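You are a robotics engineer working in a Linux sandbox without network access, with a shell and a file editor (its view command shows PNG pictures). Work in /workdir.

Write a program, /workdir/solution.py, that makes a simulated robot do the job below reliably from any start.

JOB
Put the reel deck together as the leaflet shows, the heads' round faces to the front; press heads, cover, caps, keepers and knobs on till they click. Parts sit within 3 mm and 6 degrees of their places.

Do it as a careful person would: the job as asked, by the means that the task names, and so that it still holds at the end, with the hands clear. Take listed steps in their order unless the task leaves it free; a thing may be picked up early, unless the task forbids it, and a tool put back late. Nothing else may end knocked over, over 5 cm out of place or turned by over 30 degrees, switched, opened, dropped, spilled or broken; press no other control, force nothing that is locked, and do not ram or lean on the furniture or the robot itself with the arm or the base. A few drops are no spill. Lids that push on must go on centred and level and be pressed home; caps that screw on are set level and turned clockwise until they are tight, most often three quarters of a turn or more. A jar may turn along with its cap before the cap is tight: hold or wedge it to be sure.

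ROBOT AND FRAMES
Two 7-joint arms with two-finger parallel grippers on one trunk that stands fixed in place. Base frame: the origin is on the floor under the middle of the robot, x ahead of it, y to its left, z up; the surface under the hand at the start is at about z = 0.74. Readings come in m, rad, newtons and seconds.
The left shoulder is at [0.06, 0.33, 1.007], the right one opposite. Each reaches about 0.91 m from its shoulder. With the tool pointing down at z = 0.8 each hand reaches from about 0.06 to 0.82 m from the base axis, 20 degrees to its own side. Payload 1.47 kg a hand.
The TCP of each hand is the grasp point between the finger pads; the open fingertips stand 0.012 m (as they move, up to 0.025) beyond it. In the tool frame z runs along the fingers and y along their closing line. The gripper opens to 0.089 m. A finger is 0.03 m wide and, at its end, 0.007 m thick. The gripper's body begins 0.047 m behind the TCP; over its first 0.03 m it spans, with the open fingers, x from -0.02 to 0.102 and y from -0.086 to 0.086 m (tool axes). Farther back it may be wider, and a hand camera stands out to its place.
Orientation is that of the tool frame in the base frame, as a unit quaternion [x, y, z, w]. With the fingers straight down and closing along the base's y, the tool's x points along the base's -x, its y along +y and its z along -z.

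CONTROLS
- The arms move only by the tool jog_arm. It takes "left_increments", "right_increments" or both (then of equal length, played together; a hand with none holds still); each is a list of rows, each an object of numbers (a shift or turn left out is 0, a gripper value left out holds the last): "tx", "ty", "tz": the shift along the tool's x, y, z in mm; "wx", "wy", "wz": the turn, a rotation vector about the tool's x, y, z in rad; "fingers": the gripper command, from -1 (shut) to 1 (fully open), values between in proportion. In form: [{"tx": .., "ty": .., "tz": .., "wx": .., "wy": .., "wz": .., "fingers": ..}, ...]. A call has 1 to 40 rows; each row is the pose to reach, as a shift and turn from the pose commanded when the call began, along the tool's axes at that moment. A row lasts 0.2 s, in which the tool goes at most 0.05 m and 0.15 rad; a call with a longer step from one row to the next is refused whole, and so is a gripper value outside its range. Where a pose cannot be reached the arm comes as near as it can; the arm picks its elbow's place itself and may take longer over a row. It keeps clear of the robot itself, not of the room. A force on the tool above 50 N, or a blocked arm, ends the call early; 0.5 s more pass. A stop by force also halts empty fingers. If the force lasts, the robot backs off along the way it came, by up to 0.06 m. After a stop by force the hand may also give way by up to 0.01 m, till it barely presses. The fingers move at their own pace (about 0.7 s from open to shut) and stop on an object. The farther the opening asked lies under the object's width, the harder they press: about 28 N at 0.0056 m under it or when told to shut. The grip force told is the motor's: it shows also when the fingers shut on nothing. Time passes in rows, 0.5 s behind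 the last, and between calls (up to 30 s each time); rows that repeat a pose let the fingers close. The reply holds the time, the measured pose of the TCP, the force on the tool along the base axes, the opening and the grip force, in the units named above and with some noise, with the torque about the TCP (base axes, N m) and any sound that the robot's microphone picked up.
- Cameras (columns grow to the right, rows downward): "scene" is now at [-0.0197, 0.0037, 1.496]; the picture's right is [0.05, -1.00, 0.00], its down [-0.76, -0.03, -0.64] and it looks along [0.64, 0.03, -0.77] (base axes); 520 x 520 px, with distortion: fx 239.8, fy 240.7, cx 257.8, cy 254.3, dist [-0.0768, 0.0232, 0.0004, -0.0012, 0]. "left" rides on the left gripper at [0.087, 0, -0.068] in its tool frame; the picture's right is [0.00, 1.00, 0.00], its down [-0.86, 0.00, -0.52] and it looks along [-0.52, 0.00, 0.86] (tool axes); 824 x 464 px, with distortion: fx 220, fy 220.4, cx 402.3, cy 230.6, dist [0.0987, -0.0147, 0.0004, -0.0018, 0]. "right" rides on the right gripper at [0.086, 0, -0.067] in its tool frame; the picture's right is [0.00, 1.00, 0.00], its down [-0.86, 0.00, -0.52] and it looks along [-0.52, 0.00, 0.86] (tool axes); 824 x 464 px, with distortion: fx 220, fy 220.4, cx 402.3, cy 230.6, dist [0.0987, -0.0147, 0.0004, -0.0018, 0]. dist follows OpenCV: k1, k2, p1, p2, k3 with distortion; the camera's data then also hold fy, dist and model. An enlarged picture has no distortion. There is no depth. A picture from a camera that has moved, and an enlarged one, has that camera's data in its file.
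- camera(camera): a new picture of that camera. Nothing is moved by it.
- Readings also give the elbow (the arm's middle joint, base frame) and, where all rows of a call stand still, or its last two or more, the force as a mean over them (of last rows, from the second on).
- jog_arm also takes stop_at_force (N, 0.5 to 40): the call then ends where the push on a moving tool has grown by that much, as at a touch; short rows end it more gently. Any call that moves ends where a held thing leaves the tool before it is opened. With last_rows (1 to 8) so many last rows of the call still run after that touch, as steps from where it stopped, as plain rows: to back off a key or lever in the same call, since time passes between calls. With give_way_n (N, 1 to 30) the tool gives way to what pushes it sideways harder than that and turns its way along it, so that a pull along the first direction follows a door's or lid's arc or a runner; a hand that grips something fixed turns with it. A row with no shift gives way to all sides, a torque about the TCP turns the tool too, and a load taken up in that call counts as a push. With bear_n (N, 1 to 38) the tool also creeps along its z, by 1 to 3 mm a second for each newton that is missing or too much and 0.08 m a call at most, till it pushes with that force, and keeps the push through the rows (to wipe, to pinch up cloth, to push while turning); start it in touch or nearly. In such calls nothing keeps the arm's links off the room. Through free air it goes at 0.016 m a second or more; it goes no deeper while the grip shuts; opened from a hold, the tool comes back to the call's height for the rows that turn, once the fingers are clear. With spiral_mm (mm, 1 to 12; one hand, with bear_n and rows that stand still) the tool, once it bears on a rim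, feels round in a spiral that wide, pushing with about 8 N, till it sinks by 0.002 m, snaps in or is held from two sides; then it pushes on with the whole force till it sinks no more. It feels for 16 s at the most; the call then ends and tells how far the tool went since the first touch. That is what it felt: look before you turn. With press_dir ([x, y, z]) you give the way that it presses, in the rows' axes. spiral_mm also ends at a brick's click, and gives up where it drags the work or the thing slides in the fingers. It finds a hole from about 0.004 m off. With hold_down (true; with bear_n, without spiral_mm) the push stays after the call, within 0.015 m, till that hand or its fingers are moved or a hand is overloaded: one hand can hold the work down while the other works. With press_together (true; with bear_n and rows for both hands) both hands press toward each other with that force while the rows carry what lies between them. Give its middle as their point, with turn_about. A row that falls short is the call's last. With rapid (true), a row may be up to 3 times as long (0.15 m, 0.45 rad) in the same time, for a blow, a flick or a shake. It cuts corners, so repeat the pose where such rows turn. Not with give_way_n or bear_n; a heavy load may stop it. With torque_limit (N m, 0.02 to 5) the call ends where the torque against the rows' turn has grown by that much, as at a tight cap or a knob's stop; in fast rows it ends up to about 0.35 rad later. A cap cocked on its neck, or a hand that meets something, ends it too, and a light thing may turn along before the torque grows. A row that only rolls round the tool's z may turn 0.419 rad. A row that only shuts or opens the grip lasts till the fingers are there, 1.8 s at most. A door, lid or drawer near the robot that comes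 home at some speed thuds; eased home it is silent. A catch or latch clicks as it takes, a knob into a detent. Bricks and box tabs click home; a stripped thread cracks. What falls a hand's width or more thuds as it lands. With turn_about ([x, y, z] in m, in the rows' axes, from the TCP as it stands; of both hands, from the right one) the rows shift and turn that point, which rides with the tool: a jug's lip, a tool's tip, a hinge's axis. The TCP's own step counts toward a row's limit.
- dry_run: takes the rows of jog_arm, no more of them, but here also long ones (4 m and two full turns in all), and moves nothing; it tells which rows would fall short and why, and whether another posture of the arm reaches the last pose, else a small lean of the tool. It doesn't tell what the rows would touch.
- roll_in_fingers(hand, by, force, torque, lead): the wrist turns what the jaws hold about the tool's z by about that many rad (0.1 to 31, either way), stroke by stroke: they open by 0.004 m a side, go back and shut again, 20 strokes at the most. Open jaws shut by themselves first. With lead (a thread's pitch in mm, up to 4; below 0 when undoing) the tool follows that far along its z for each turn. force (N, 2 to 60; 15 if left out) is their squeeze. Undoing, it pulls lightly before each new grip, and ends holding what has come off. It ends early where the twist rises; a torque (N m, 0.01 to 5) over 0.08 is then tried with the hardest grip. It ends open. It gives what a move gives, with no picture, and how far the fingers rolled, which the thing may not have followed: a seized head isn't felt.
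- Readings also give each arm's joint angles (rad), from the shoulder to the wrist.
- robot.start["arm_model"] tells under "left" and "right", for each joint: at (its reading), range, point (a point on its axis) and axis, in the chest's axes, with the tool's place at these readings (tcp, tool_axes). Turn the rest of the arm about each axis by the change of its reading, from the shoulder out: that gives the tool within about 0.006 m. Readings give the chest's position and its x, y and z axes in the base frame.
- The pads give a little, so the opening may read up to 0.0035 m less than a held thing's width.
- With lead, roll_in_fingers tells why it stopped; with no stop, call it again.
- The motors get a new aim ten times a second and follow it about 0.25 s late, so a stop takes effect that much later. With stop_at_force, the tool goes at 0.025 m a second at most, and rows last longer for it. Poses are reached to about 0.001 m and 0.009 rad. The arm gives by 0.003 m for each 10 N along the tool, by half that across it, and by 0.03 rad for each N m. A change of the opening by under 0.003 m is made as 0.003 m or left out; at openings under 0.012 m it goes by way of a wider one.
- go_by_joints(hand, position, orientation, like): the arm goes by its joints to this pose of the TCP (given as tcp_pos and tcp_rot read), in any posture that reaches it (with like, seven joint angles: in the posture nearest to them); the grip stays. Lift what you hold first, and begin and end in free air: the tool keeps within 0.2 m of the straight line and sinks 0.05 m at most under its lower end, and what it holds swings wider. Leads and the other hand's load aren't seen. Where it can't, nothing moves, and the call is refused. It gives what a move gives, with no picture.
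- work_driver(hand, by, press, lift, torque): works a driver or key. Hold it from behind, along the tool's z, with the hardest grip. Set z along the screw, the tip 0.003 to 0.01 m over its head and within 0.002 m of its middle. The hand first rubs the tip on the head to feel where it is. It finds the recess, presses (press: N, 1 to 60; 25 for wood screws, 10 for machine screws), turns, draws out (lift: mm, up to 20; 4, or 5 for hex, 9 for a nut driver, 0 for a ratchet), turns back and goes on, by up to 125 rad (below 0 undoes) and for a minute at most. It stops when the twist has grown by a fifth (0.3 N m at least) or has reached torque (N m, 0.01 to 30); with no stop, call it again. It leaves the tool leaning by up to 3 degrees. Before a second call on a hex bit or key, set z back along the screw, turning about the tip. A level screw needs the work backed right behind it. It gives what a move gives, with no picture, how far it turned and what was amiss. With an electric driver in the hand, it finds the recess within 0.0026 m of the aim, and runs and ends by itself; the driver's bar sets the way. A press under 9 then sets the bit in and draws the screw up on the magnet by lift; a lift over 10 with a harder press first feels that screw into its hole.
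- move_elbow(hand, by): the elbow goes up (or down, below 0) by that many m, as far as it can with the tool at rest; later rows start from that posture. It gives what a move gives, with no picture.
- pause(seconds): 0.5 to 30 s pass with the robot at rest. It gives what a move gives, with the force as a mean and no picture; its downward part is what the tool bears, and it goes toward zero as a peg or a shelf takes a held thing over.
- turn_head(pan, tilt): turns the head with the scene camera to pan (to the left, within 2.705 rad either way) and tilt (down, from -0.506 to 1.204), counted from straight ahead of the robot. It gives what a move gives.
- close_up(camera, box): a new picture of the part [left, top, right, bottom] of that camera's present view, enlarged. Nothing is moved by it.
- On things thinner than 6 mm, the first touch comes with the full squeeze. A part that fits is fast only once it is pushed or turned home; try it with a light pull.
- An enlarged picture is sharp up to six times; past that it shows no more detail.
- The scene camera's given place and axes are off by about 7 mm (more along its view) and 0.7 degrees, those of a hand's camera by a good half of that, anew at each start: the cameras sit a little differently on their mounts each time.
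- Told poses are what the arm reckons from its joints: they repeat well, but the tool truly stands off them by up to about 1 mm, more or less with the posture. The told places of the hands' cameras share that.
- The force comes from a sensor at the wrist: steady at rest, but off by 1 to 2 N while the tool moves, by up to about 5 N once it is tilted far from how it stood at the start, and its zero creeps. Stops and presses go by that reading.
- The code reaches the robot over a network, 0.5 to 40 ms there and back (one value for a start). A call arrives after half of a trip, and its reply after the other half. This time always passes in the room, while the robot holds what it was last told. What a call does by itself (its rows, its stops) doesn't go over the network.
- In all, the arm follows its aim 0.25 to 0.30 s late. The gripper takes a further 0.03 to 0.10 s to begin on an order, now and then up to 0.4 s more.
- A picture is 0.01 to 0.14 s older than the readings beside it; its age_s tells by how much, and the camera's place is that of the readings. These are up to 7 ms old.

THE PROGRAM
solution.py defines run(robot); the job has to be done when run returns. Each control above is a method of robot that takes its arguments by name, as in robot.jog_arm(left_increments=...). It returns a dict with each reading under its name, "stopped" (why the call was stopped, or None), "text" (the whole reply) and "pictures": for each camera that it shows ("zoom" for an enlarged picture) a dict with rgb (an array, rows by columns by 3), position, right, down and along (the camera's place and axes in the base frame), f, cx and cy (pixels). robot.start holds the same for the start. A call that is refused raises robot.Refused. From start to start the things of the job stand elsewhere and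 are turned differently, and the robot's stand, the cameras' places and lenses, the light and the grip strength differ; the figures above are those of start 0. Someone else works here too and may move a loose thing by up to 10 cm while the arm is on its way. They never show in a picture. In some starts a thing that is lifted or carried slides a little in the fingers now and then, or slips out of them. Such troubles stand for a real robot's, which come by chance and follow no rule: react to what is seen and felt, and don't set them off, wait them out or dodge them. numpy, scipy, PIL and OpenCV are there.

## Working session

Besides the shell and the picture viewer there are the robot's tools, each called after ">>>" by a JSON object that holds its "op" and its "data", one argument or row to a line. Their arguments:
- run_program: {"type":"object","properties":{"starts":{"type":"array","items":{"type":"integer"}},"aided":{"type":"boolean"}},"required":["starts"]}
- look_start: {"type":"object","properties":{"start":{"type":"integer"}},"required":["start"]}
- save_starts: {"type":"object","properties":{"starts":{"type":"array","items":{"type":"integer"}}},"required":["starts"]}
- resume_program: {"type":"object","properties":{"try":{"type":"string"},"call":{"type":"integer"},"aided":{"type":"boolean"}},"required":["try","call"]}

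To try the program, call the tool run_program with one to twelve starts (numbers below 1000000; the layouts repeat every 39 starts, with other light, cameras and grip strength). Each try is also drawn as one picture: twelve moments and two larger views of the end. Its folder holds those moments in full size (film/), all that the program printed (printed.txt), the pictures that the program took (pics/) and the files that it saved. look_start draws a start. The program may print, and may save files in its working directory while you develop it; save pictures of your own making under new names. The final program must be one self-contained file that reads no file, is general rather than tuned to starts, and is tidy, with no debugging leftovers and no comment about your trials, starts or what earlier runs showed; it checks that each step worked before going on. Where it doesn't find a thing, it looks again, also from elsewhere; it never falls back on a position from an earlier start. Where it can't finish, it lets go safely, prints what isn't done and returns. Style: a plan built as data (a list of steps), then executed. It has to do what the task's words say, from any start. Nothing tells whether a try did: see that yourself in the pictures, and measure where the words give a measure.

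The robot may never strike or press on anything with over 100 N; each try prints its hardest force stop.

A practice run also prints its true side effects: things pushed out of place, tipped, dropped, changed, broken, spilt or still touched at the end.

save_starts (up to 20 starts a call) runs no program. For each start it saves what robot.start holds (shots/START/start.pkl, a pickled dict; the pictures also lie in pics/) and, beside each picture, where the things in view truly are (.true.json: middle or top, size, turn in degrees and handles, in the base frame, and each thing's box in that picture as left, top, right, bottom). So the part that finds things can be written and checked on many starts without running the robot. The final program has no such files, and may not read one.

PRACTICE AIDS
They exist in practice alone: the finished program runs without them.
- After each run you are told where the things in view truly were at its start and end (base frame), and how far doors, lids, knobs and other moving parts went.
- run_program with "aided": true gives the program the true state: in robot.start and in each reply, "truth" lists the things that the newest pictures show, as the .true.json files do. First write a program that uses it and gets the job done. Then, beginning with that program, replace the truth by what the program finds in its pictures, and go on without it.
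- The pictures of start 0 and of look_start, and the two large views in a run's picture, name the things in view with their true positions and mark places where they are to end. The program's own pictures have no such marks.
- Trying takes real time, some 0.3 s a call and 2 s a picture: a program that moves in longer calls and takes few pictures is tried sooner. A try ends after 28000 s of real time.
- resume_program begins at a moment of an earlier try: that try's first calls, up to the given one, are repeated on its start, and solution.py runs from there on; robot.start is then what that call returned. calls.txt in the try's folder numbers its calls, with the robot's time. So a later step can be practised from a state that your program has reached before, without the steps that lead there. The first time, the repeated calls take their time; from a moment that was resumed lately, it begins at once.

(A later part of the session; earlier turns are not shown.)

```bash
cd /workdir && cat src/60_plan.py src/30_parts.py src/00_head.py
```

```text
# ---------------------------------------------------------------- planning how to hold and move a part

GAP = 3.

# hold: the tool in the part's frame; start, end: the part's poses; lift: how far over its end it is let go.
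Move = namedtuple('Move', 'arm hold opening start end lift mounts')
Stroke = namedtuple('Stroke', 'arm start end cost')


def box_points(low, high):
    x, y, z = (np.linspace(a, b, 2 + int((b - a) / 14)) for a, b in zip(low, high))
    points = np.stack(np.meshgrid(x, y, z), -1).reshape(-1, 3)
    return points[((points == low) | (points == high)).any(1)]


@cache
def hand_points(width, gap=GAP):
    """Points on the fingers, as they close in on something that wide, and on the rest of the hand."""
    tip, side = fingertip(width), width / 2 + gap
    knuckle = 50 + 0.81 * side

    def plate(half, end, ys):
        rim = [(x, end) for x in np.linspace(-half, half, 9)] + [(x, end - d) for x in (half, -half) for d in range(4, 40, 4)]
        return [(x, y, z) for x, z in rim for y in ys]

    finger = plate(15.3, tip, (side - gap + 1, side + 2.5, side + 6.6)) + plate(9, tip - 8.5, (side + 9.5, side + 12.3))
    finger += [(x, side + 12 + t * (knuckle - side - 12), tip - 22 - t * (tip + 16))
               for x in (-9, 0, 9) for t in np.linspace(0, 1, 12)]
    body = [box_points((-25, -knuckle, -70), (33, knuckle, -46)), box_points((33, -13, -97), (105, 13, -63)),
            box_points((-57, -20, -118), (-30, 20, -79))]
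    body += [[(45 * np.cos(a), 45 * np.sin(a), z) for a in np.arange(10) * np.pi / 5] for z in range(-240, -80, 30)]
    return np.r_[finger, np.multiply(finger, (1, -1, 1))], np.concatenate(body)


def span(part, pose):
    """The middle and the width of a part's grip zone along y."""
    low, high = part.zone
    endwise = abs(pose[1, 2]) > 0.7
    y = apply(pose, [point for point in part.shape.point if endwise or low < point[2] - 0.5 < high])[:, 1]
    return (y.max() + y.min()) / 2, np.ptp(y)


@cache
def holds(part, bevels):
    """The ways to hold a part: the tool's poses in its frame, their tilts, and how weak each hold is."""
    tip, (low, high), found = fingertip(part.width), part.zone, []
    flats = {0: (0,)} if part.round else {90: (-12, 0, 12)}
    if part in HEADS:
        flats = {0: (-3, 9), 180: (3, -9), **{yaw: (0,) for yaw in (90, 270) + (47, 133, 227, 313) * bevels}}
    for yaw, across in flats.items():
        contact = apply(turn(z=yaw), [(u, 0, z) for u in across for z in np.arange(low, high + 0.1, 0.5)])
        for tilt in range(-30, 31, 10) if part.shape.radius > 40 else range(-180, 180, 10):
            axes = placed(tool(yaw, tilt), UP * (low + high) / 2)
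            axes = axes @ shift(y=span(part, inv(axes))[0])
            x, _, z = apply(inv(axes), contact).T
            for side in (0,) if part is COVER else (0, 4, -4, 8, -8, 11, -11, 14, -14):
                for depth in np.arange(-6, min(12.5, z.max() + 4), 1.5):
                    covered = contact[(np.abs(x - side) < 14.3) & (z < depth - 1)]
                    pose = axes @ shift(side, 0, depth - tip)
                    length = np.ptp(covered[:, 2]) if len(covered) else 0
                    corners = apply(pose, [(15.3, 0, tip), (-15.3, 0, tip)])
                    if length >= 3.5 and (part not in REELS or corners[:, 2].min() > 13):
                        found.append((pose, tilt, 7 / length + 0.03 * abs(side) + 0.15 * (yaw % 180 > 0) + (yaw % 90 > 0)))
    return tuple(map(np.array, zip(*found)))


@cache
def end_holds(part):
    """The ways to hold a small part that lies by its two ends, in the same form."""
    ways = product([90] if part.round else range(0, 360, 15), (90, -90), range(-12, 13, 4), (-3, 0, 3, 6))
    found = [(shift(z=part.height / 2) @ turn(z=spin) @ turn(x=side) @ shift(x, 0, depth - fingertip(part.height)),
              0, 6 / (depth + 5) + 0.05 * abs(x)) for spin, side, x, depth in ways]
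    return tuple(map(np.array, zip(*found)))


def likenesses(part):
    """The turns after which a part looks and fits the same."""
    spins = [turn(z=a) for a in range(0, 360, 15 if part.round else 180 if part is COVER else 360)]
    flips = [shift(z=part.height) @ turn(x=180) @ spin for spin in spins if part in REVERSIBLE]
    return np.array(spins + flips)


class Planner:
    """Chooses arm, hold and way for a loose part, by way of stops on the table where it has to be turned over."""
    STOP = 3.

    def __init__(self, bench, arms, thing, shake=0., gap=GAP, endwise=False):
        part = thing.part
        self.bench, self.arms, self.thing, self.part, self.shake, self.gap = bench, arms, thing, part, shake, gap
        self.holds, self.tilts, self.weakness = end_holds(part) if endwise else holds(part, bool(thing.on_bevel))
        self.width = part.height if endwise else part.width + 3 * thing.on_bevel
        self.relief = bench.relief(but=thing)
        self.tight, self.soft, self.wide = (self.relief.grown(margin) for margin in (1.5, 5, 11))

    def strains(self, hands):
        """For each arm, how hard it is to bring the hand to each pose."""
        if not len(hands):
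            return np.zeros((len(self.arms), 0))
        keys = np.rint(np.c_[hands[:, :3, 3] / 30, hands[:, :3, 0] * 9, hands[:, :3, 2] * 9])
        _, first, which = np.unique(keys, axis=0, return_index=True, return_inverse=True)
        return np.array([arm.ease(hands[first], self.wide)[which.ravel()] for arm in self.arms])

    def costs(self, poses, slack=0.):
        """The cost of each hold at each pose of the part, by arm, and the lift (up to slack) that clears the hand."""
        finger, body = hand_points(self.width, self.gap)
        upward = np.einsum('pk,hkj->phj', poses[:, 2, :3], self.holds[:, :3, :3])
        i, h = np.nonzero((upward[..., 2] < -0.45) & (np.abs(upward[..., 1]) < (0.05 if slack else 0.55)))
        hands, need = poses[i] @ self.holds[h], np.zeros(len(i))
        for relief, points, margin in ((self.tight, finger[:27:8], 1), (self.wide, body, 5), (self.tight, finger, 1)):
            need = np.maximum(need, margin - relief.under(hands, points))
            i, h, hands, need = (values[need <= slack] for values in (i, h, hands, need))
        hands[:, 2, 3] += need
        cramped = (np.clip(2 - self.soft.under(hands, finger), 0, 4) * 0.35
                   + np.clip(20 - self.wide.under(hands, body), 0, 15) * 0.05)
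        askew = 0.4 * (1 + hands[:, 2, 2]) + 4 * np.abs(hands[:, 2, 1])
        cost, lift = np.full((len(self.arms), len(poses), len(self.holds)), np.inf), np.zeros(upward.shape[:2])
        whim = self.shake * (np.random.rand(len(poses))[i] + np.random.rand(36)[self.tilts[h] // 10])
        cost[:, i, h], lift[i, h] = cramped + askew + 0.3 * need + whim + self.strains(hands), need
        return cost, lift

    def room(self):
        """For each spot of flat and free ground, how far it is to the nearest step, thing or table edge."""
        bench = self.bench
        flat = (self.relief.z == bench.ground.z) & (bench.ground.grown(3).z == bench.ground.z)
        flat &= level_patch(330, 960, bench.middle - [35, 0, 0])
        return depths(flat)

    def free_spots(self, room):
        """Roomy spots on flat ground: one before the deck, and one on the part's side of it."""
        middle, flat = self.bench.middle[1], room.z > 0
        points = room.points(flat, 0)
        points[:, 2] = self.bench.ground.z[flat]
        return [points[np.argmax(np.minimum(room.z[flat], 70) - 0.1 * np.abs(points[:, 1] - y) - 0.02 * points[:, 0])]
                for y in (middle, middle + 300 * np.sign(self.thing.middle[1] - middle))]

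    def stops(self):
        """Poses in which the part may rest at a stop, which of them are alike, and the ways to leave it in each."""
        part, room, resting, leaving = self.part, self.room(), [], []
        ways, fallen = [np.eye(4)], part in HEADS and self.thing.tilt > 45
        if part.round or fallen:
            ways += [turn(y=90), turn(y=-90)]
        if fallen and abs(self.thing.pose[2, 1]) > 0.42:
            flat = min(HEAD_FLATS, key=lambda a: angle(turn(z=-a)[:3, 0], self.thing.pose[2, :3]))
            ways.append(turn(y=-90) @ turn(z=flat))
        for spot, way, a in product(self.free_spots(room), ways, range(0, 360, 30)):
            pose = set_on(part, turn(z=a) @ way, spot)
            risk = part.round and way[2, 2] < 0.5 and spot[2] < TRAY
            if room.at(apply(pose, part.shape.skin)).min() < 3:
                risk = np.inf
            for short in (0, 10, -10, 20, -20) if part.round and part.width < 30 else (0,):
                end = set_on(part, turn(z=a) @ turn(y=short) @ way, spot)
                leaving.append((end, len(resting), risk + 0.04 * abs(short)))
            resting.append(pose)
        resting = np.array(resting)
        keys = np.rint(np.c_[resting[:, :3, 3], resting[:, :3, 2] * 20, resting[:, :3, 0] * 20 * (not part.round)])
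        return resting, np.unique(keys, axis=0, return_inverse=True)[1].ravel(), tuple(map(np.array, zip(*leaving)))

    def picks(self):
        """The part's present pose under each of its likenesses, and the cost of each hold at these."""
        start = self.thing.pose
        starts = (start @ turn(z=heading(start[2, :3])) if self.part.round else start) @ likenesses(self.part)
        return starts, self.costs(starts)[0] + self.weakness + [[[0.8 * arm.parked]] for arm in self.arms]

    def cheapest(self, starts, pick, ends, onward, lift, seats):
        """The cheapest move from one of the starts to one of the ends, of which so many are seats; or None."""
        total = pick.min(1) + onward.min(1)
        a, h = np.unravel_index(total.argmin(), total.shape)
        end = onward[a, :, h].argmin()
        if np.isfinite(total[a, h]):
            return Move(self.arms[a], self.holds[h], self.width + 2 * self.gap, starts[pick[a, :, h].argmin()],
                        ends[end], lift[end, h], end < seats)

    def aside(self):
        """The best move that only takes the part out of the way, or None."""
        ends, _, risk = self.stops()[2]
        leave, lift = self.costs(ends, 0.2)
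        return self.cheapest(*self.picks(), ends, leave + (risk + 2 - 2 * ends[:, 2, 2])[:, None], lift, 0)

    def best(self, step):
        """The best next move for a step, or None."""
        part, (starts, pick) = self.part, self.picks()
        seats = self.bench.deck @ shift(*step.seat) @ likenesses(part)
        ends = seats
        put, lift = self.costs(seats, 0. if part.clicks else min(step.entry - step.seat[2] - part.height / 2, 14.))
        onward = mount = put + 0.015 * np.abs(self.tilts) + 0.25 * np.maximum(np.abs(self.tilts - 5) - 30, 0)
        doubt = 0 if self.thing.tilt < 1 else self.STOP * (0.5 if part.round and part.width > 30 else 2)
        if (pick.min(1) + mount.min(1)).min() + doubt > 2 * self.STOP:
            resting, alike, (leaving, target, risk) = self.stops()
            again = self.costs(resting)[0] + self.weakness
            leave, raised = self.costs(leaving, 4. if part.round else 0.2)
            ends, lift = np.r_[seats, leaving], np.r_[lift, raised]
            for _ in range(2):
                rest = (again + onward.min(1)[:, None]).min((0, 2))
                rest = np.array([rest[alike == kind].min() for kind in alike])
                onward = np.concatenate([mount, leave + (self.STOP + risk + rest[target])[:, None]], 1)
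        onward[:, :len(seats)] += doubt
        return self.cheapest(starts, pick, ends, onward, lift, len(seats))

    def stroke(self, way, length, deepest=np.inf):
        """The best level stroke of the shut fingers that shoves the part so far along a way, or None."""
        skin, (finger, body) = apply(self.thing.pose, self.part.shape.skin), hand_points(0, 0)
        point = self.thing.middle - way * (((self.thing.middle - skin) @ way).max() + 15)
        starts = np.array([placed(tool(heading(way) + side, tilt), point) @ shift(x=x)
                           for side, tilt, x in product((90, -90), range(-20, 21, 10), range(-12, 13, 6))])
        hands = np.concatenate([shift(*far * way) @ starts for far in np.arange(0, length + 12, 3)])
        need = np.maximum(1.5 - self.tight.under(hands, finger), 4 - self.soft.under(hands, body))
        starts[:, 2, 3] += need.reshape(-1, len(starts)).max(0)
        x, _, z = np.array([apply(inv(start), skin).T for start in starts]).transpose(1, 0, 2)
        bite = np.where(np.abs(x) < 14, fingertip(0) - z, 0).max(1)
        starts[:, 2, 3] += np.maximum(bite - deepest, 0)
        ends = shift(*(length + 9) * way) @ starts
        cost = self.strains(starts) + self.strains(ends) + 3 * np.abs(starts[:, 2, 0]) - 0.4 * np.minimum(bite, 8)
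        cost += 0.15 * np.abs(x.mean(1)) + np.where(bite < 1.8, np.inf, 0)
        a, k = np.unravel_index(cost.argmin(), cost.shape)
        if np.isfinite(cost[a, k]):
            return Stroke(self.arms[a], starts[k], ends[k], cost[a, k] + self.shake * np.random.rand())

    def shove(self):
        """A stroke that tips a fallen cover back onto its legs, or takes a part to where there is room; or None."""
        bench, thing = self.bench, self.thing
        if self.part is COVER and 35 < thing.tilt < 110:
            return self.stroke(-unit(thing.pose[:3, 2] * (1, 1, 0)), 31, 6.5)
        level = bench.floor(apply(thing.pose, self.part.shape.skin)).min()
        room = depths((np.abs(self.relief.z - level) < 1) & level_patch(410, 1000, bench.middle + [45, 0, 0]))
        ways, lengths = np.array([turn(z=a)[:3, 0] for a in range(0, 360, 5)]), np.arange(0, 290, 3)
        rooms = room.at(thing.middle + ways[:, None] * lengths[:, None])
        least = np.minimum(rooms[0, 0] - 2 + 0.1 * lengths, 0.35 * min(self.part.width, 25))
        gain = np.minimum(rooms, self.part.shape.radius + 25) - rooms[0, 0] - 0.04 * lengths * (1 + ways[:, :1])
        gain[np.maximum.accumulate(rooms < least, axis=1) | (lengths < 20)] = 0
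        strokes = [(self.stroke(way, lengths[gains.argmax()]), gains.max())
                   for way, gains in zip(ways, gain) if gains.max() > 5]
        strokes = [stroke._replace(cost=stroke.cost - 0.15 * best) for stroke, best in strokes if stroke]
        return min(strokes, key=lambda stroke: stroke.cost, default=None)


# ---------------------------------------------------------------- the kit and the deck

TABLE, TRAY, DECK_TOP = 740., 749., 795.

# width and zone: across and along the part where it is gripped.
Part = namedtuple('Part', 'name shape height width zone round clicks')


def head(name, paint):
    outline = [(9, -10), (9, 10), (-3, 10), (-7.55, 5.75), (-9, 0), (-7.55, -5.75), (-3, -10)]
    shape = Shape(prism(oblong(7.4, 11.5), 0, 8.1, 'brass'), prism(outline, 8.1, 23.2, 'metal'),
                  prism(outline, 23.2, 28, paint))
    return Part(name, shape, 28, 20, (8, 28), False, True)


def reel(name, paint):
    shape = Shape(turned([(0, 0), (63.4, 0), (63.4, 0.9), (50, 0.9)], paint),
                  turned([(0, 10.1), (63.4, 10.1), (63.4, 11), (46, 11), (22, 11)], f'any any {paint} any'),
                  turned([(22, 11), (16.9, 11), (16.9, 22.7), (16.5, 23), (4.2, 23), (0, 23)], 'any hub hub hub black'))
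    return Part(name, shape, 23, 34, (11, 23), True, False)


ERASE, RECORD, PLAY = head('erase head', 'black'), head('record head', 'red'), head('play head', 'blue')
FULL, EMPTY = reel('full reel', 'brass'), reel('empty reel', 'metal')
COVER = Part('head cover', Shape(prism(oblong(30.6, 139.8), 13, 21.7, 'green', 4), *[
    turned([(0, 0), (3.2, 0), (6.4, 0), (6.4, 13), (0, 13)], 'black green green green', (0, y)) for y in (-62, 62)]),
    22, 32, (13, 22), False, True)
PINCH = Part('pinch roller', Shape(turned(
    [(0, 0), (3.2, 0), (6.6, 0), (13.4, 0), (14, 0.6), (14, 13.4), (13.4, 14), (6.6, 14), (3.2, 14), (0, 14)],
    'black brass black black black black black brass black')), 14, 28, (1, 13), True, False)
GUIDE = Part('guide roller', Shape(turned(
    [(0, 0), (3.2, 0), (10.5, 0), (11, 0.5), (11, 2), (9.4, 3.3), (9.4, 10.7), (11, 12), (11, 13.5), (10.5, 14),
     (3.2, 14), (0, 14)], 'black ' + 'metal ' * 9 + 'black')), 14, 22, (1, 13), True, False)
CAP = Part('roller cap', Shape(turned(
    [(0, 0), (3.2, 0), (7.5, 0), (7.5, 7.9), (7.05, 11.6), (6.15, 12.5), (0, 12.5)], 'any' + ' white' * 5)),
    12.5, 15, (0, 10), True, True)
PLATTER = Part('reel platter', Shape(turned(
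    [(0, 0), (4.2, 0), (25.4, 0), (26, 0.6), (26, 10.2), (25.3, 11), (24.6, 11), (24.6, 12), (4.2, 12), (0, 12)],
    'any metal metal metal metal metal black black any')), 12, 52, (1, 10), True, False)
KEEPER = Part('reel keeper', Shape(turned(
    [(0, 0), (4.2, 0), (11, 0), (11, 11.9), (9.1, 17.8), (8, 19), (0, 19)], 'any' + ' orange' * 5)),
    19, 22, (0, 13), True, True)
KNOB = Part('black knob', Shape(turned(
    [(0, 0), (3.2, 0), (11.5, 0), (11.5, 10.6), (10.7, 17.5), (9.5, 18.8), (8.55, 19), (0, 19)],
    'black ' * 6 + 'metal')), 19, 23, (0, 13), True, True)
KIT = (ERASE, RECORD, PLAY, COVER, PINCH, GUIDE, CAP, PLATTER, FULL, EMPTY, KEEPER, KNOB)
HEAD_FLATS = (0, 47, 90, 180, 270, 313)
HEADS, REELS, REVERSIBLE = (ERASE, RECORD, PLAY), (FULL, EMPTY), (PINCH, GUIDE)
PALE = (*HEADS, GUIDE, CAP, PLATTER)


def post(at, radius, height, base, base_height, paint):
    nose = 0.35 * radius
    return [turned([(0, 0), (base, 0), (base, base_height), (0, base_height)], paint, at),
            turned([(0, base_height), (radius, base_height), (radius, height - nose), (radius - nose, height),
                    (0, height)], 'metal', at)]


def bare_deck():
    """The deck about the middle of its plate; x runs to its back and y to its left."""
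    solids = [prism(oblong(215, 292.7), 0, 0, 'white', 4), *post((-82, -88), 3, 35, 6, 12, 'brass'),
              turned([(0, 0), (3, 0), (3, 25.4), (2.4, 26), (0, 26)], 'metal', (-63, -88))]
    for y, paint in ((36, 'black'), (0, 'red'), (-36, 'blue')):
        solids += [prism(oblong(5.85, 20.75, (-73.5, y)), 0, 0, paint),
                   prism(oblong(17.7, 20.7, (-57, y)), 0, 8.7, 'black'),
                   prism(oblong(8.8, 12.75, (-57, y)), 8.7, 8.7, 'any')]
    for side, knob in ((1, 124), (-1, -129)):
        solids += [*post((43, 75 * side), 4, 50, 9, 2, 'brass'), *post((-44, 124 * side), 3, 35, 6, 12, 'brass'),
                   *post((-57, 62 * side), 3, 30, 6, 18, 'metal'),
                   turned([(0, 3), (3, 3), (3, 14), (2, 15), (0, 15)], 'metal', (-89, knob))]
    return Shape(*solids)


DECK = bare_deck()
LEAFLET = Shape(prism(oblong(306, 408, (153, 0)), -1, 0, 'white', 16))
CASE = Shape(prism(oblong(220, 300), TABLE - DECK_TOP, -1.5, 'green', 8), prism(oblong(215, 292.7), -1.5, 0, 'white', 8))

# seat: where the part's foot ends, on the deck; entry: the height at which it meets its pin or socket.
Step = namedtuple('Step', 'part seat entry')
PLAN = [
    Step(ERASE, (-57, 36, 0.7), 8.7), Step(RECORD, (-57, 0, 0.7), 8.7), Step(PLAY, (-57, -36, 0.7), 8.7),
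    Step(COVER, (-57, 0, 19.4), 30),
    Step(PINCH, (-82, -88, 12.3), 35), Step(GUIDE, (-44, 124, 12.3), 35), Step(GUIDE, (-44, -124, 12.3), 35),
    Step(CAP, (-82, -88, 26.8), 35), Step(CAP, (-44, 124, 26.8), 35), Step(CAP, (-44, -124, 26.8), 35),
    Step(PLATTER, (43, 75, 1.8), 50), Step(PLATTER, (43, -75, 1.8), 50),
    Step(FULL, (43, 75, 14), 50), Step(EMPTY, (43, -75, 14), 50),
    Step(KEEPER, (43, 75, 38), 50), Step(KEEPER, (43, -75, 38), 50),
    Step(KNOB, (-89, 124, 3.2), 15), Step(KNOB, (-89, -129, 3.2), 15),
]
"""Puts the reel deck together. Lengths are in mm, angles in degrees, poses are 4 x 4 matrices."""
from collections import namedtuple
from contextlib import suppress
from functools import cache, cached_property, partial
from itertools import product

import cv2
import numpy as np
from scipy.ndimage import maximum_filter1d
from scipy.optimize import least_squares, linear_sum_assignment
from scipy.spatial.transform import Rotation

UP = np.array([0., 0., 1.])


# ---------------------------------------------------------------- poses

def unit(v):
    return v / np.maximum(np.linalg.norm(v, axis=-1, keepdims=True), 1e-12)


def shift(x=0., y=0., z=0.):
    T = np.eye(4)
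    T[:3, 3] = x, y, z
    return T


def turn(x=0., y=0., z=0.):
    """The turn by a rotation vector."""
    T = np.eye(4)
    T[:3, :3] = cv2.Rodrigues(np.radians([x, y, z]))[0]
    return T


def placed(T, point):
    """The pose with the axes of T at another point."""
    T = T.copy()
    T[:3, 3] = point
    return T


def moved(T, x):
    """T after a shift x[:3] and a turn x[3:] about its origin, both along the outer axes."""
    return placed(turn(*x[3:6]) @ T, T[:3, 3] + x[:3])


def inv(T):
    return np.linalg.inv(T)


def apply(T, points):
    return np.asarray(points) @ T[:3, :3].T + T[:3, 3]


def turn_of(T):
    return np.degrees(Rotation.from_matrix(T[:3, :3]).as_rotvec())


def apart(A, B):
    """The distance and the angle between two poses."""
    return np.linalg.norm(A[:3, 3] - B[:3, 3]), np.linalg.norm(turn_of(B @ inv(A)))


def between(A, B, count):
    """Evenly spaced poses from after A up to B."""
    x = np.r_[B[:3, 3] - A[:3, 3], turn_of(B @ inv(A))]
    return [moved(A, x * k / count) for k in range(1, count + 1)]


def around(point, radius):
    return np.asarray(point) + radius * np.r_[np.eye(3), -np.eye(3)]


def angle(a, b):
    return np.degrees(np.arccos(np.clip(unit(a) @ unit(b), -1, 1)))


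def swing(a, b):
    """The shortest turn that takes direction a to direction b."""
    return turn(*unit(np.cross(a, b) + 1e-9 * np.cross(a, [0.6, 0.8, 0.1])) * angle(a, b))


def heading(v):
    return np.degrees(np.arctan2(v[1], v[0]))


def tool(yaw, tilt=0., roll=0.):
    """Fingers down, the camera on the side that yaw points to; tilt raises the camera."""
    return turn(z=yaw) @ turn(x=180) @ turn(y=tilt) @ turn(x=roll)
```

```bash
cd /workdir && cat src/20_fit.py src/40_arm.py
```

```text
# ---------------------------------------------------------------- pictures and fitting

# Relative to the deck's plate: log(red / green), log(blue / green), their spreads, least and most brightness.
PAINTS = {
    'white': (0.03, 0.05, 0.15, 0.15, 0.48, 9), 'black': (0.08, 0, 0.4, 0.35, -9, 0.44),
    'metal': (0.02, 0.06, 0.18, 0.17, 0.36, 9), 'brass': (0.14, -0.65, 0.27, 0.42, 0.3, 9),
    'orange': (0.62, -0.68, 0.24, 0.38, 0.25, 9), 'red': (0.88, 0, 0.26, 0.25, 0.3, 9),
    'blue': (-0.35, 0.5, 0.3, 0.3, 0.15, 9), 'green': (-0.3, 0, 0.17, 0.2, 0.1, 0.75),
    'mat': (0.5, 0.02, 0.17, 0.14, 0.2, 9), 'wood': (0.17, -0.28, 0.13, 0.17, 0.35, 9),
    'hub': (0.05, 0, 0.3, 0.35, -9, 0.62), 'any': (0, 0, 9, 9, -9, 9)}
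TURNS = 8


class Picture:
    """A picture without distortion, the pose of its camera, and the colour that the deck's plate has in it."""

    def __init__(self, rgb, f, centre, pose, white=(200., 200., 200.)):
        self.rgb, self.f, self.centre, self.pose, self.white = rgb, f, np.array(centre), pose, np.float32(white)
        self.tone = cv2.GaussianBlur(np.log(rgb.astype(np.float32) + 16), (0, 0), 0.9)
        self.own, self.hidden_by, self.shrunk = [], [], {}

    def scale(self, point):
        """Pixels to the mm at a point."""
        return self.f / apply(inv(self.pose), point)[2]

    def coarse(self, point, grain):
        """The picture with pixels no finer than `grain` mm at a point."""
        k = min(1., 1.2 ** -round(np.log(grain * self.scale(point)) / np.log(1.2)))
        if k == 1:
            return self
        if k not in self.shrunk:
            rgb = cv2.resize(self.rgb, None, fx=k, fy=k, interpolation=cv2.INTER_AREA)
            self.shrunk[k] = Picture(rgb, k * self.f, k * (self.centre + 0.5) - 0.5, self.pose, self.white)
        self.shrunk[k].pose, self.shrunk[k].hidden_by = self.pose, self.hidden_by
        return self.shrunk[k]

    @cached_property
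    def layers(self):
        """Maps from 0 to 255: an edge is near (one for each way that it runs), then each paint shows."""
        gx, gy = (cv2.Sobel(self.tone, -1, *order) / 8 for order in ((1, 0), (0, 1)))
        slopes = [np.linalg.norm(gx * np.cos(a) + gy * np.sin(a), axis=2) for a in np.arange(TURNS) * np.pi / TURNS]
        layers = []
        for k, slope in enumerate(slopes):
            clear = np.maximum(slope - 1.2 * slopes[k - TURNS // 2] - 0.012, 0)
            layers.append(cv2.GaussianBlur(clear / (clear + 0.03), (0, 0), 0.7))
        colour = self.rgb.astype(np.float32) / self.white
        red, green, blue = np.log(colour + 0.04).transpose(2, 0, 1)
        light, glare = colour.max(2), self.rgb[..., 1] > 249
        for name, (a, b, da, db, dark, bright) in PAINTS.items():
            hue = np.exp(-0.5 * (((red - green - a) / da) ** 2 + ((blue - green - b) / db) ** 2) ** 2)
            layers.append(hue * np.clip(0.5 + 7 * np.minimum(light - dark, bright - light), 0, 1))
            layers[-1][glare] = 0.85 * (name in ('white', 'metal', 'brass'))
        return np.array([np.uint8(255 * layer + 0.5) for layer in layers])

    def paint(self, name):
        return self.layers[TURNS + list(PAINTS).index(name)] / np.float32(255)

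    def paints(self, names):
        return np.max([self.paint(name) for name in names], axis=0)

    @staticmethod
    def at(image, pixels):
        u, v = np.clip(np.rint(pixels), 0, np.array(image.shape[1::-1]) - 1).astype(int).T
        return image[v, u]

    def read(self, image, points):
        return self.at(image, self.project(points))

    def pixels(self, local):
        return local[..., :2] / np.maximum(local[..., 2:], 1) * self.f + self.centre

    def project(self, points):
        return self.pixels(apply(inv(self.pose), points))

    def on_level(self, pixels, z):
        ray = np.c_[(np.reshape(pixels, (-1, 2)) - self.centre) / self.f, np.ones(np.size(pixels) // 2)] @ self.pose[:3, :3].T
        return self.pose[:3, 3] + ray * ((z - self.pose[2, 3]) / ray[:, 2:])

    def shows(self, points, border=3):
        """Which points of the room lie in the picture and behind nothing that is known."""
        uv = self.project(points)
        seen = ((uv > border) & (uv < np.array(self.rgb.shape[1::-1]) - border)).all(1)
        for shape, pose in self.hidden_by:
            back = inv(pose)
            seen[seen] = ~shape.hides(apply(back, points[seen]), apply(back, self.pose[:3, 3]), 0.6)
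        return seen

    def behind(self, others, point, radius):
        """Notes which of the (shape, pose) pairs may hide something within a radius of a point."""
        ray = unit(point - self.pose[:3, 3])
        self.hidden_by = self.own + [
            (shape, pose) for shape, pose in others
            if np.linalg.norm(np.cross(ray, apply(pose, shape.middle) - point)) < shape.radius + radius]
        return self

    def outline(self, shape, pose):
        """The edge samples in view: their numbers, pixels and normals."""
        index = shape.seen_edges(apply(inv(pose), self.pose[:3, 3]))
        index = index[self.shows(apply(pose, shape.point[index]))]
        uv = self.project(apply(pose, shape.point[index]))
        along = self.project(apply(pose, shape.point[index] + 0.1 * shape.tangent[index])) - uv
        return index, uv, unit(along)[:, ::-1] * [1, -1]

    def nearest_edges(self, uv, normal, reach):
        """How far along its normal each sample finds a clear edge, and how clear that is (0 to 1)."""
        steps = np.arange(-np.ceil(reach) - 2, np.ceil(reach) + 3)
        line = uv[:, None] + steps[:, None] * normal[:, None]
        side = normal[:, None, ::-1] * [1, -1]
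        rows = [cv2.remap(self.tone, (line + k * side).astype(np.float32), None, cv2.INTER_LINEAR,
                          borderMode=cv2.BORDER_REPLICATE) for k in (-1.5, 0, 1.5)]
        profile = sum(rows) / 3
        slope = np.linalg.norm(profile[:, 2:] - profile[:, :-2], axis=2) / 2
        skew = np.linalg.norm(rows[2] - rows[0], axis=2)[:, 2:-2] / 3
        a, b, c = slope[:, :-2], slope[:, 1:-1], slope[:, 2:]
        offset = steps[2:-2] + (a - c) / np.minimum(2 * (a - 2 * b + c), -1e-6)
        clear = np.where((b >= a) & (b > c), np.maximum(b - 1.5 * skew - 0.012, 0), 0)
        clear /= clear + 0.04
        best = np.arange(len(uv)), (clear * np.exp(-(offset / reach) ** 2)).argmax(1)
        return np.clip(offset[best], -reach - 1, reach + 1), clear[best]

    def match(self, shape, pose, offsets=np.zeros((1, 3)), samples=70):
        """How well (0 to 1) edges and paints agree with a shape at a pose, for each offset of that pose."""
        edges, _, normal = self.outline(shape, pose)
        faces = shape.seen_faces(apply(inv(pose), self.pose[:3, 3]))
        faces = faces[self.shows(apply(pose, shape.spot[faces]))]
        if len(edges) < 10 or len(faces) < 5:
            return np.zeros(len(offsets))
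        ways = np.rint(np.arctan2(normal[:, 1], normal[:, 0]) * TURNS / np.pi).astype(int) % TURNS
        ray, out = unit(pose[:3, 3] - self.pose[:3, 3]), shape.normal[faces] @ pose[:3, :3].T
        mirrors_ground = (shape.paint[faces] == 'metal') & (ray[2] - 2 * (out @ ray) * out[:, 2] < 0)
        paints = TURNS + np.array([list(PAINTS).index(p) for p in np.where(mirrors_ground, 'any', shape.paint[faces])])
        back, score = inv(self.pose), 1
        offsets = (offsets @ back[:3, :3].T).astype(np.float32)
        for points, layer, power in ((shape.point[edges], ways, 0), (shape.spot[faces], paints, -0.5)):
            keep = np.linspace(0, len(points) - 1, min(samples, len(points))).astype(int)
            local, layer = apply(back @ pose, points[keep]).astype(np.float32), layer[keep]
            uv = np.clip(self.pixels(local + offsets[:, None]) + 0.5, 0, np.array(self.rgb.shape[1::-1]) - 1).astype(int)
            weight = np.bincount(layer)[layer] ** float(power) * np.where(layer == len(self.layers) - 1, 1e-6, 1)
            score = score * (self.layers[layer, uv[..., 1], uv[..., 0]] @ weight / weight.sum())
        return np.sqrt(score) / 255


def search(picture, shape, poses, offsets, keep=1, samples=70):
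    """The best of all poses at all offsets, as (score, pose)."""
    scores = np.array([picture.match(shape, pose, offsets, samples) for pose in poses])
    return [(scores[k].max(), shift(*offsets[scores[k].argmax()]) @ poses[k]) for k in np.argsort(-scores.max(1))[:keep]]


def grid(reach, step):
    """Level offsets within a reach."""
    x, y = np.meshgrid(*[np.arange(-(reach // step), reach // step + 1) * step] * 2)
    return np.c_[x.ravel(), y.ravel(), 0 * x.ravel()][np.hypot(x, y).ravel() <= reach]


def fit(scene, sigma, reaches):
    """The parameters that lay the shapes' edges on the pictures' edges, and the share of edges found.

    scene(x) lists (picture, camera pose, shape, pose); sigma is the expected size of each parameter."""
    sigma = np.array(sigma, float)
    x, support = np.zeros(len(sigma)), 0.
    for reach in reaches:
        matches, weight = [], []
        for picture, camera, shape, pose in scene(x):
            picture.pose = camera
            index, uv, normal = picture.outline(shape, pose)
            scale = picture.f / np.linalg.norm(pose[:3, 3] - camera[:3, 3])
            offset, clear = picture.nearest_edges(uv, normal, max(1.5, reach * scale)) if len(uv) else ([], [])
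            matches.append((index, uv + np.reshape(offset, (-1, 1)) * normal, normal / scale))
            weight.append(clear)
        weight = np.concatenate(weight)
        if len(weight) < 12:
            return x, 0.

        def misses(x):
            return np.concatenate([
                ((picture.pixels(apply(inv(camera) @ pose, shape.point[index])) - goal) * normal).sum(1)
                for (picture, camera, shape, pose), (index, goal, normal) in zip(scene(x), matches)])

        miss = misses(x)
        J = np.array([(misses(x + 0.01 * e) - miss) / 0.01 for e in np.eye(len(x))]).T
        step = np.zeros(len(x))
        for width in (0.7 * reach, 0.4 * reach, 0.3 * reach, 0.3 * reach):
            w = weight / (1 + ((miss + J @ step) / width) ** 2) ** 2 / (3 * width) ** 2
            step = -np.linalg.solve(J.T @ (w[:, None] * J) + np.diag(sigma ** -2), J.T @ (w * miss) + x / sigma ** 2)
        x = x + step
        support = np.mean(weight * np.exp(-((miss + J @ step) / reach) ** 2))
    for picture, camera, _, _ in scene(x):
        picture.pose = camera
    return x, support


def fit_pose(pictures, shape, pose, reaches=(1.5, 1, 0.6, 0.4, 0.4), sigma=(8, 8, 8, 20, 20, 20)):
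    x, support = fit(lambda x: [(p, p.pose, shape, moved(pose, x)) for p in pictures], sigma, reaches)
    return moved(pose, x), support


# ---------------------------------------------------------------- the robot

def fingertip(width):
    """How far the fingertips stand beyond the TCP at an opening."""
    return np.sqrt(55 ** 2 - (width / 2 - 8.9) ** 2) - 30


def fingers(width):
    tip = fingertip(width)
    return Shape(*[solid for side in (1, -1) for solid in (
        prism(oblong(30.6, 6.6, (0, side * (width / 2 + 3.3))), tip - 40, tip, 'black', 3),
        prism(oblong(18, 6, (0, side * (width / 2 + 9.3))), tip - 40, tip - 8.5, 'black', 3))])


class Chain:
    """Forward and inverse kinematics of one arm, for many poses at once."""
    LEVER = 300.

    def __init__(self, model, chest):
        self.at = np.array(model['at'])
        self.low, self.high = np.array(model['range']).T
        self.point = apply(chest, 1000 * np.array(model['point']))
        self.axis = unit(np.array(model['axis'])) @ chest[:3, :3].T
        self.tcp = apply(chest, 1000 * np.array(model['tcp']))
        self.frame = chest[:3, :3] @ Rotation.from_matrix(np.array(model['tool_axes']).T).as_matrix()
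        self.cross = np.array([np.cross(np.eye(3), a) for a in self.axis])

    def forward(self, q):
        """The tool's poses, and the joints' places and axes."""
        R, t = np.tile(np.eye(3), (len(q), 1, 1)), np.zeros((len(q), 3))
        points, axes = np.zeros((2, len(q), 7, 3))
        for j, K in enumerate(self.cross):
            points[:, j], axes[:, j] = R @ self.point[j] + t, R @ self.axis[j]
            a = (q[:, j] - self.at[j])[:, None, None]
            R = R @ (np.eye(3) + np.sin(a) * K + (1 - np.cos(a)) * (K @ K))
            t = points[:, j] - R @ self.point[j]
        T = np.tile(np.eye(4), (len(q), 1, 1))
        T[:, :3, :3], T[:, :3, 3] = R @ self.frame, R @ self.tcp + t
        return T, points, axes

    def sweep(self, first, last):
        """The poses that the tool may pass between two postures; one of the heavy joints may lag or lead."""
        lags, share = np.r_[np.eye(7)[[0, 1, 3]], -np.eye(7)[[0, 1, 3]]], np.linspace(0, 1, 45)[:, None, None]
        shares = share + lags * np.minimum(0.04, np.minimum(share, 1 - share))
        return self.forward(first + shares.reshape(-1, 7) * (last - first))[0]

    def error(self, goals, T):
        twist = Rotation.from_matrix(goals[:, :3, :3] @ T[:, :3, :3].transpose(0, 2, 1))
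        return np.c_[(goals - T)[:, :3, 3] / self.LEVER, twist.as_rotvec()]

    def refine(self, goals, q, steps=30):
        """Joint angles near q that reach the goals, and by how much they miss them."""
        q = np.array(np.broadcast_to(q, (len(goals), 7)))
        for i in range(steps):
            T, points, axes = self.forward(q)
            J = np.concatenate([np.cross(axes, T[:, None, :3, 3] - points) / self.LEVER, axes], 2)
            pull = -q * [0, 0, 0.25, 0, 0.04, 0, 0]
            pull += 0.5 * (np.maximum(self.low + 0.3 - q, 0) - np.maximum(q - self.high + 0.3, 0))
            pull *= i < steps - 5
            rest = self.error(goals, T) - (pull[:, None] @ J)[:, 0]
            dq = pull + (J @ np.linalg.solve(J.transpose(0, 2, 1) @ J + 3e-3 * np.eye(6), rest[..., None]))[..., 0]
            dq /= np.maximum(1, np.abs(dq).max(1, keepdims=True) / 0.4)
            q = np.clip(q + dq, self.low + 0.03, self.high - 0.03)
        return q, self.LEVER * np.linalg.norm(self.error(goals, self.forward(q)[0]), axis=1)

    def strain(self, q, miss):
        """How awkward a posture is: a stretched or swung elbow, a joint near its stop, a straight wrist."""
        room, swung, bent = np.minimum(q - self.low, self.high - q).min(1), np.abs(q[:, 2]), q[:, 3]
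        cost = 0.6 * swung + 0.15 * np.abs(q[:, 4]) + 2 * np.maximum(0.35 - np.abs(q[:, 5]), 0)
        cost += 4 * np.maximum(0.45 - room, 0) + 3 * np.maximum(1 - bent, 0)
        cost += 15 * (np.maximum(0.15 - room, 0) + np.maximum(0.65 - bent, 0) + np.maximum(swung - 1.1, 0))
        return np.where((miss < 0.5) & (bent > 0.45), cost, np.inf)

    def solve(self, goals):
        """The easiest posture for each goal, and its strain (infinite when out of reach)."""
        goals = np.reshape(goals, (-1, 4, 4))
        wrist = goals[:, :3, 3] - 150 * goals[:, :3, 2] - self.point[0]
        found = []
        for bend in (1.1, -0.5):
            q = np.tile([0, 0.3, 0, 1.7, 0, bend, 0], (len(goals), 1))
            q[:, 0] = np.arctan2(wrist[:, 1], wrist[:, 0]) * np.sign(self.axis[0, 2])
            T, _, axes = self.forward(q)
            a, b = T[:, :3, 2], goals[:, :3, 2]
            x = T[:, :3, 0] - (a + b) * ((T[:, :3, 0] * b).sum(1) / (1.001 + (a * b).sum(1)))[:, None]
            roll = np.arctan2((np.cross(x, goals[:, :3, 0]) * b).sum(1), (x * goals[:, :3, 0]).sum(1))
            q[:, 6] = roll * np.sign((axes[:, 6] * a).sum(1))
            q, miss = self.refine(goals, q)
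            found.append((q, self.strain(q, miss)))
        (first, one), (second, other) = found
        return np.where((one <= other)[:, None], first, second), np.minimum(one, other)


class Camera:
    """Takes enlarged pictures; `fix` is the camera's true pose in its told one."""

    def __init__(self, rig, name):
        self.rig, self.name, self.fix, self.calibrated = rig, name, np.eye(4), False
        self.lens = rig.robot.start['pictures'].get(name) or rig.robot.camera(camera=name)['pictures'][name]
        self.size = np.array(self.lens['rgb'].shape[1::-1])
        self.white = (200, 200, 200)

    @staticmethod
    def told(shot):
        T = shift(*1000 * np.array(shot['position']))
        T[:3, :3] = Rotation.from_matrix(np.c_[shot['right'], shot['down'], shot['along']]).as_matrix()
        return T

    def take(self, told, points):
        """A picture just wide enough for the points, from a camera told to be at a pose."""
        lens, local = self.lens, apply(inv(told @ self.fix), points)
        local[:, 2] = np.maximum(local[:, 2], 0.4 * np.linalg.norm(local[:, :2], axis=1))
        K = np.array([[lens['f'], 0, lens['cx']], [0, lens.get('fy', lens['f']), lens['cy']], [0, 0, 1]])
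        uv = cv2.projectPoints(local, np.zeros(3), np.zeros(3), K, np.array(lens.get('dist', [0] * 5), float))[0][:, 0]
        uv = np.clip(uv, 0, self.size)
        half = self.size / 2 * np.clip((np.ptp(uv, axis=0) / self.size).max(), 1 / 6, 0.9)
        middle = np.clip((uv.min(0) + uv.max(0)) / 2, half, self.size - half)
        box = [int(round(v)) for v in (*middle - half, *middle + half)]
        shot = self.rig.call('close_up', camera=self.name, box=box)['pictures']['zoom']
        picture = Picture(shot['rgb'], shot['f'], (shot['cx'], shot['cy']), self.told(shot) @ self.fix, self.white)
        picture.told, picture.camera = self.told(shot), self
        return picture


class Setback(Exception):
    """Something didn't go as planned."""


class Arm:
    """One arm with its gripper and its camera; `deck` is where this arm finds the deck."""
    GIVE = 0.63

    def __init__(self, rig, side):
        self.rig, self.side, self.sign = rig, side, 1 if side == 'left' else -1
        chest = shift(*1000 * np.array(rig.state['chest position']))
        chest[:3, :3] = np.array(rig.state['chest axes']).T
        self.chain = Chain(rig.state['arm_model'][side], chest)
        self.camera = Camera(rig, side)
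        self.mount = inv(self.pose) @ Camera.told(self.camera.lens)
        self.home, self.aim, self.deck = placed(tool(0), [300, 550 * self.sign, 1050]), self.pose, None

    def reading(self, name):
        return np.array(self.rig.state[f'{self.side}_{name}'], float)

    @property
    def pose(self):
        T = shift(*1000 * self.reading('tcp_pos'))
        T[:3, :3] = Rotation.from_quat(self.reading('tcp_rot')).as_matrix()
        return T

    @property
    def joints(self):
        return self.reading('joint angles')

    @property
    def width(self):
        return 1000 * float(self.reading('width'))

    @property
    def parked(self):
        return apart(self.pose, self.home)[0] < 20

    def ease(self, goals, relief):
        """The strain of each goal; infinite where the arm gets there only just, or with its wrist too low."""
        q, strain = self.chain.solve(goals)
        wrist = self.chain.forward(q)[1][:, 5, None] + around((0, 0, 0), 60)
        return np.where((strain < 2.5) & (wrist[..., 2] > relief.at(wrist)).all(1), strain, np.inf)

    def is_at(self, goal, tolerance=1.5):
        return max(apart(self.pose, goal)) < tolerance

    def command(self, control, goal, **arguments):
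        """Orders a move and keeps track of the pose commanded; tells why the move was stopped, if it was."""
        stopped = self.rig.call(control, **arguments)['stopped']
        self.aim = goal if self.is_at(goal, 3) and not stopped else self.pose
        return stopped

    def jog(self, *path, step=45., rest=0, width=None, **options):
        """Moves straight from pose to pose; tells whether a force stopped it."""
        poses = [self.aim]
        for goal in path:
            far, turned_by = apart(poses[-1], goal)
            poses += between(poses[-1], goal, int(max(1, np.ceil(far / step), np.ceil(turned_by / 7.5))))
        poses = (poses[1:] or poses) + poses[-1:] * rest
        for some in np.array_split(poses, 1 + len(poses) // (40 if options else 23)):
            rows = [dict(zip(('tx', 'ty', 'tz', 'wx', 'wy', 'wz'), np.r_[T[:3, 3], np.radians(turn_of(T))].tolist()))
                    for T in inv(self.aim) @ some]
            if width is not None:
                rows[0]['fingers'] = float(np.clip(width / 44.45 - 1, -1, 1))
            stopped = self.command('jog_arm', some[-1], **{f'{self.side}_increments': rows}, **options)
            if stopped and not options:
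                raise Setback(stopped)
            if stopped:
                return True
        return False

    def reach(self, goal):
        """Moves to a pose, and corrects till it is reached closely."""
        for _ in range(3):
            self.jog(goal, rest=1)
            if self.is_at(goal, 0.9):
                return
            self.aim = self.pose
        if not self.is_at(goal, 2.5):
            raise Setback(f'the {self.side} hand does not get to its place')

    def feel_to(self, goal, force, step=1.5):
        """Moves slowly to a pose; tells whether it touched something on the way."""
        start, way = self.aim, unit((goal - self.aim)[:3, 3])
        touched = self.jog(goal, step=step, rest=1, stop_at_force=force)
        if touched:
            self.aim = shift(*way * (way @ (self.pose - start)[:3, 3])) @ start
        return touched

    def press(self, force, **options):
        """Bears straight down. The arm gives under the load, so that the pose commanded stays below the true one."""
        if not self.jog(rest=4, bear_n=force, press_dir=(-self.aim[2, :3]).tolist(), **options):
            self.aim = shift(z=-self.GIVE * max(self.reading('force')[2], 0)) @ self.pose

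    def swing_to(self, joints, legs=1):
        """Goes by the joints to a posture; in more and shorter legs where the robot finds no way."""
        for posture in np.linspace(self.joints, joints, legs + 1)[1:]:
            goal = self.chain.forward(posture[None])[0][0]
            try:
                stopped = self.command('go_by_joints', goal, hand=self.side, like=posture.tolist(),
                                       position=(goal[:3, 3] / 1000).tolist(),
                                       orientation=Rotation.from_matrix(goal[:3, :3]).as_quat().tolist())
            except Setback:
                if legs > 3:
                    raise
                return self.swing_to(joints, legs + 1)
            if stopped:
                raise Setback(stopped)

    def look(self, points):
        self.jog()
        picture = self.camera.take(self.pose @ self.mount, points)
        picture.hand = picture.told @ inv(self.mount)
        picture.hidden_by = picture.own = [(fingers(self.width), picture.hand)]
        return picture

    def facing(self, point, distance, axes):
        """The tool's pose with these axes from which its camera sees a point well clear of the fingers."""
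        eye = self.mount @ self.camera.fix @ turn(x=10) @ shift(z=distance)
        return placed(axes, point - axes[:3, :3] @ eye[:3, 3])


class Rig:
    """The robot, with its latest readings and the number of clicks that it has heard."""

    def __init__(self, robot):
        self.robot, self.state, self.clicks = robot, dict(robot.start), 0
        self.arms = [Arm(self, side) for side in ('left', 'right')]
        self.scene = Camera(self, 'scene')

    def call(self, control, **arguments):
        try:
            reply = getattr(self.robot, control)(**arguments)
        except self.robot.Refused as refusal:
            raise Setback(f'{control} was refused: {refusal}') from refusal
        self.state.update(reply)
        self.clicks += any(line.startswith('heard') and ('snap' in line or 'click' in line)
                           for line in reply['text'].splitlines())
        return reply
```

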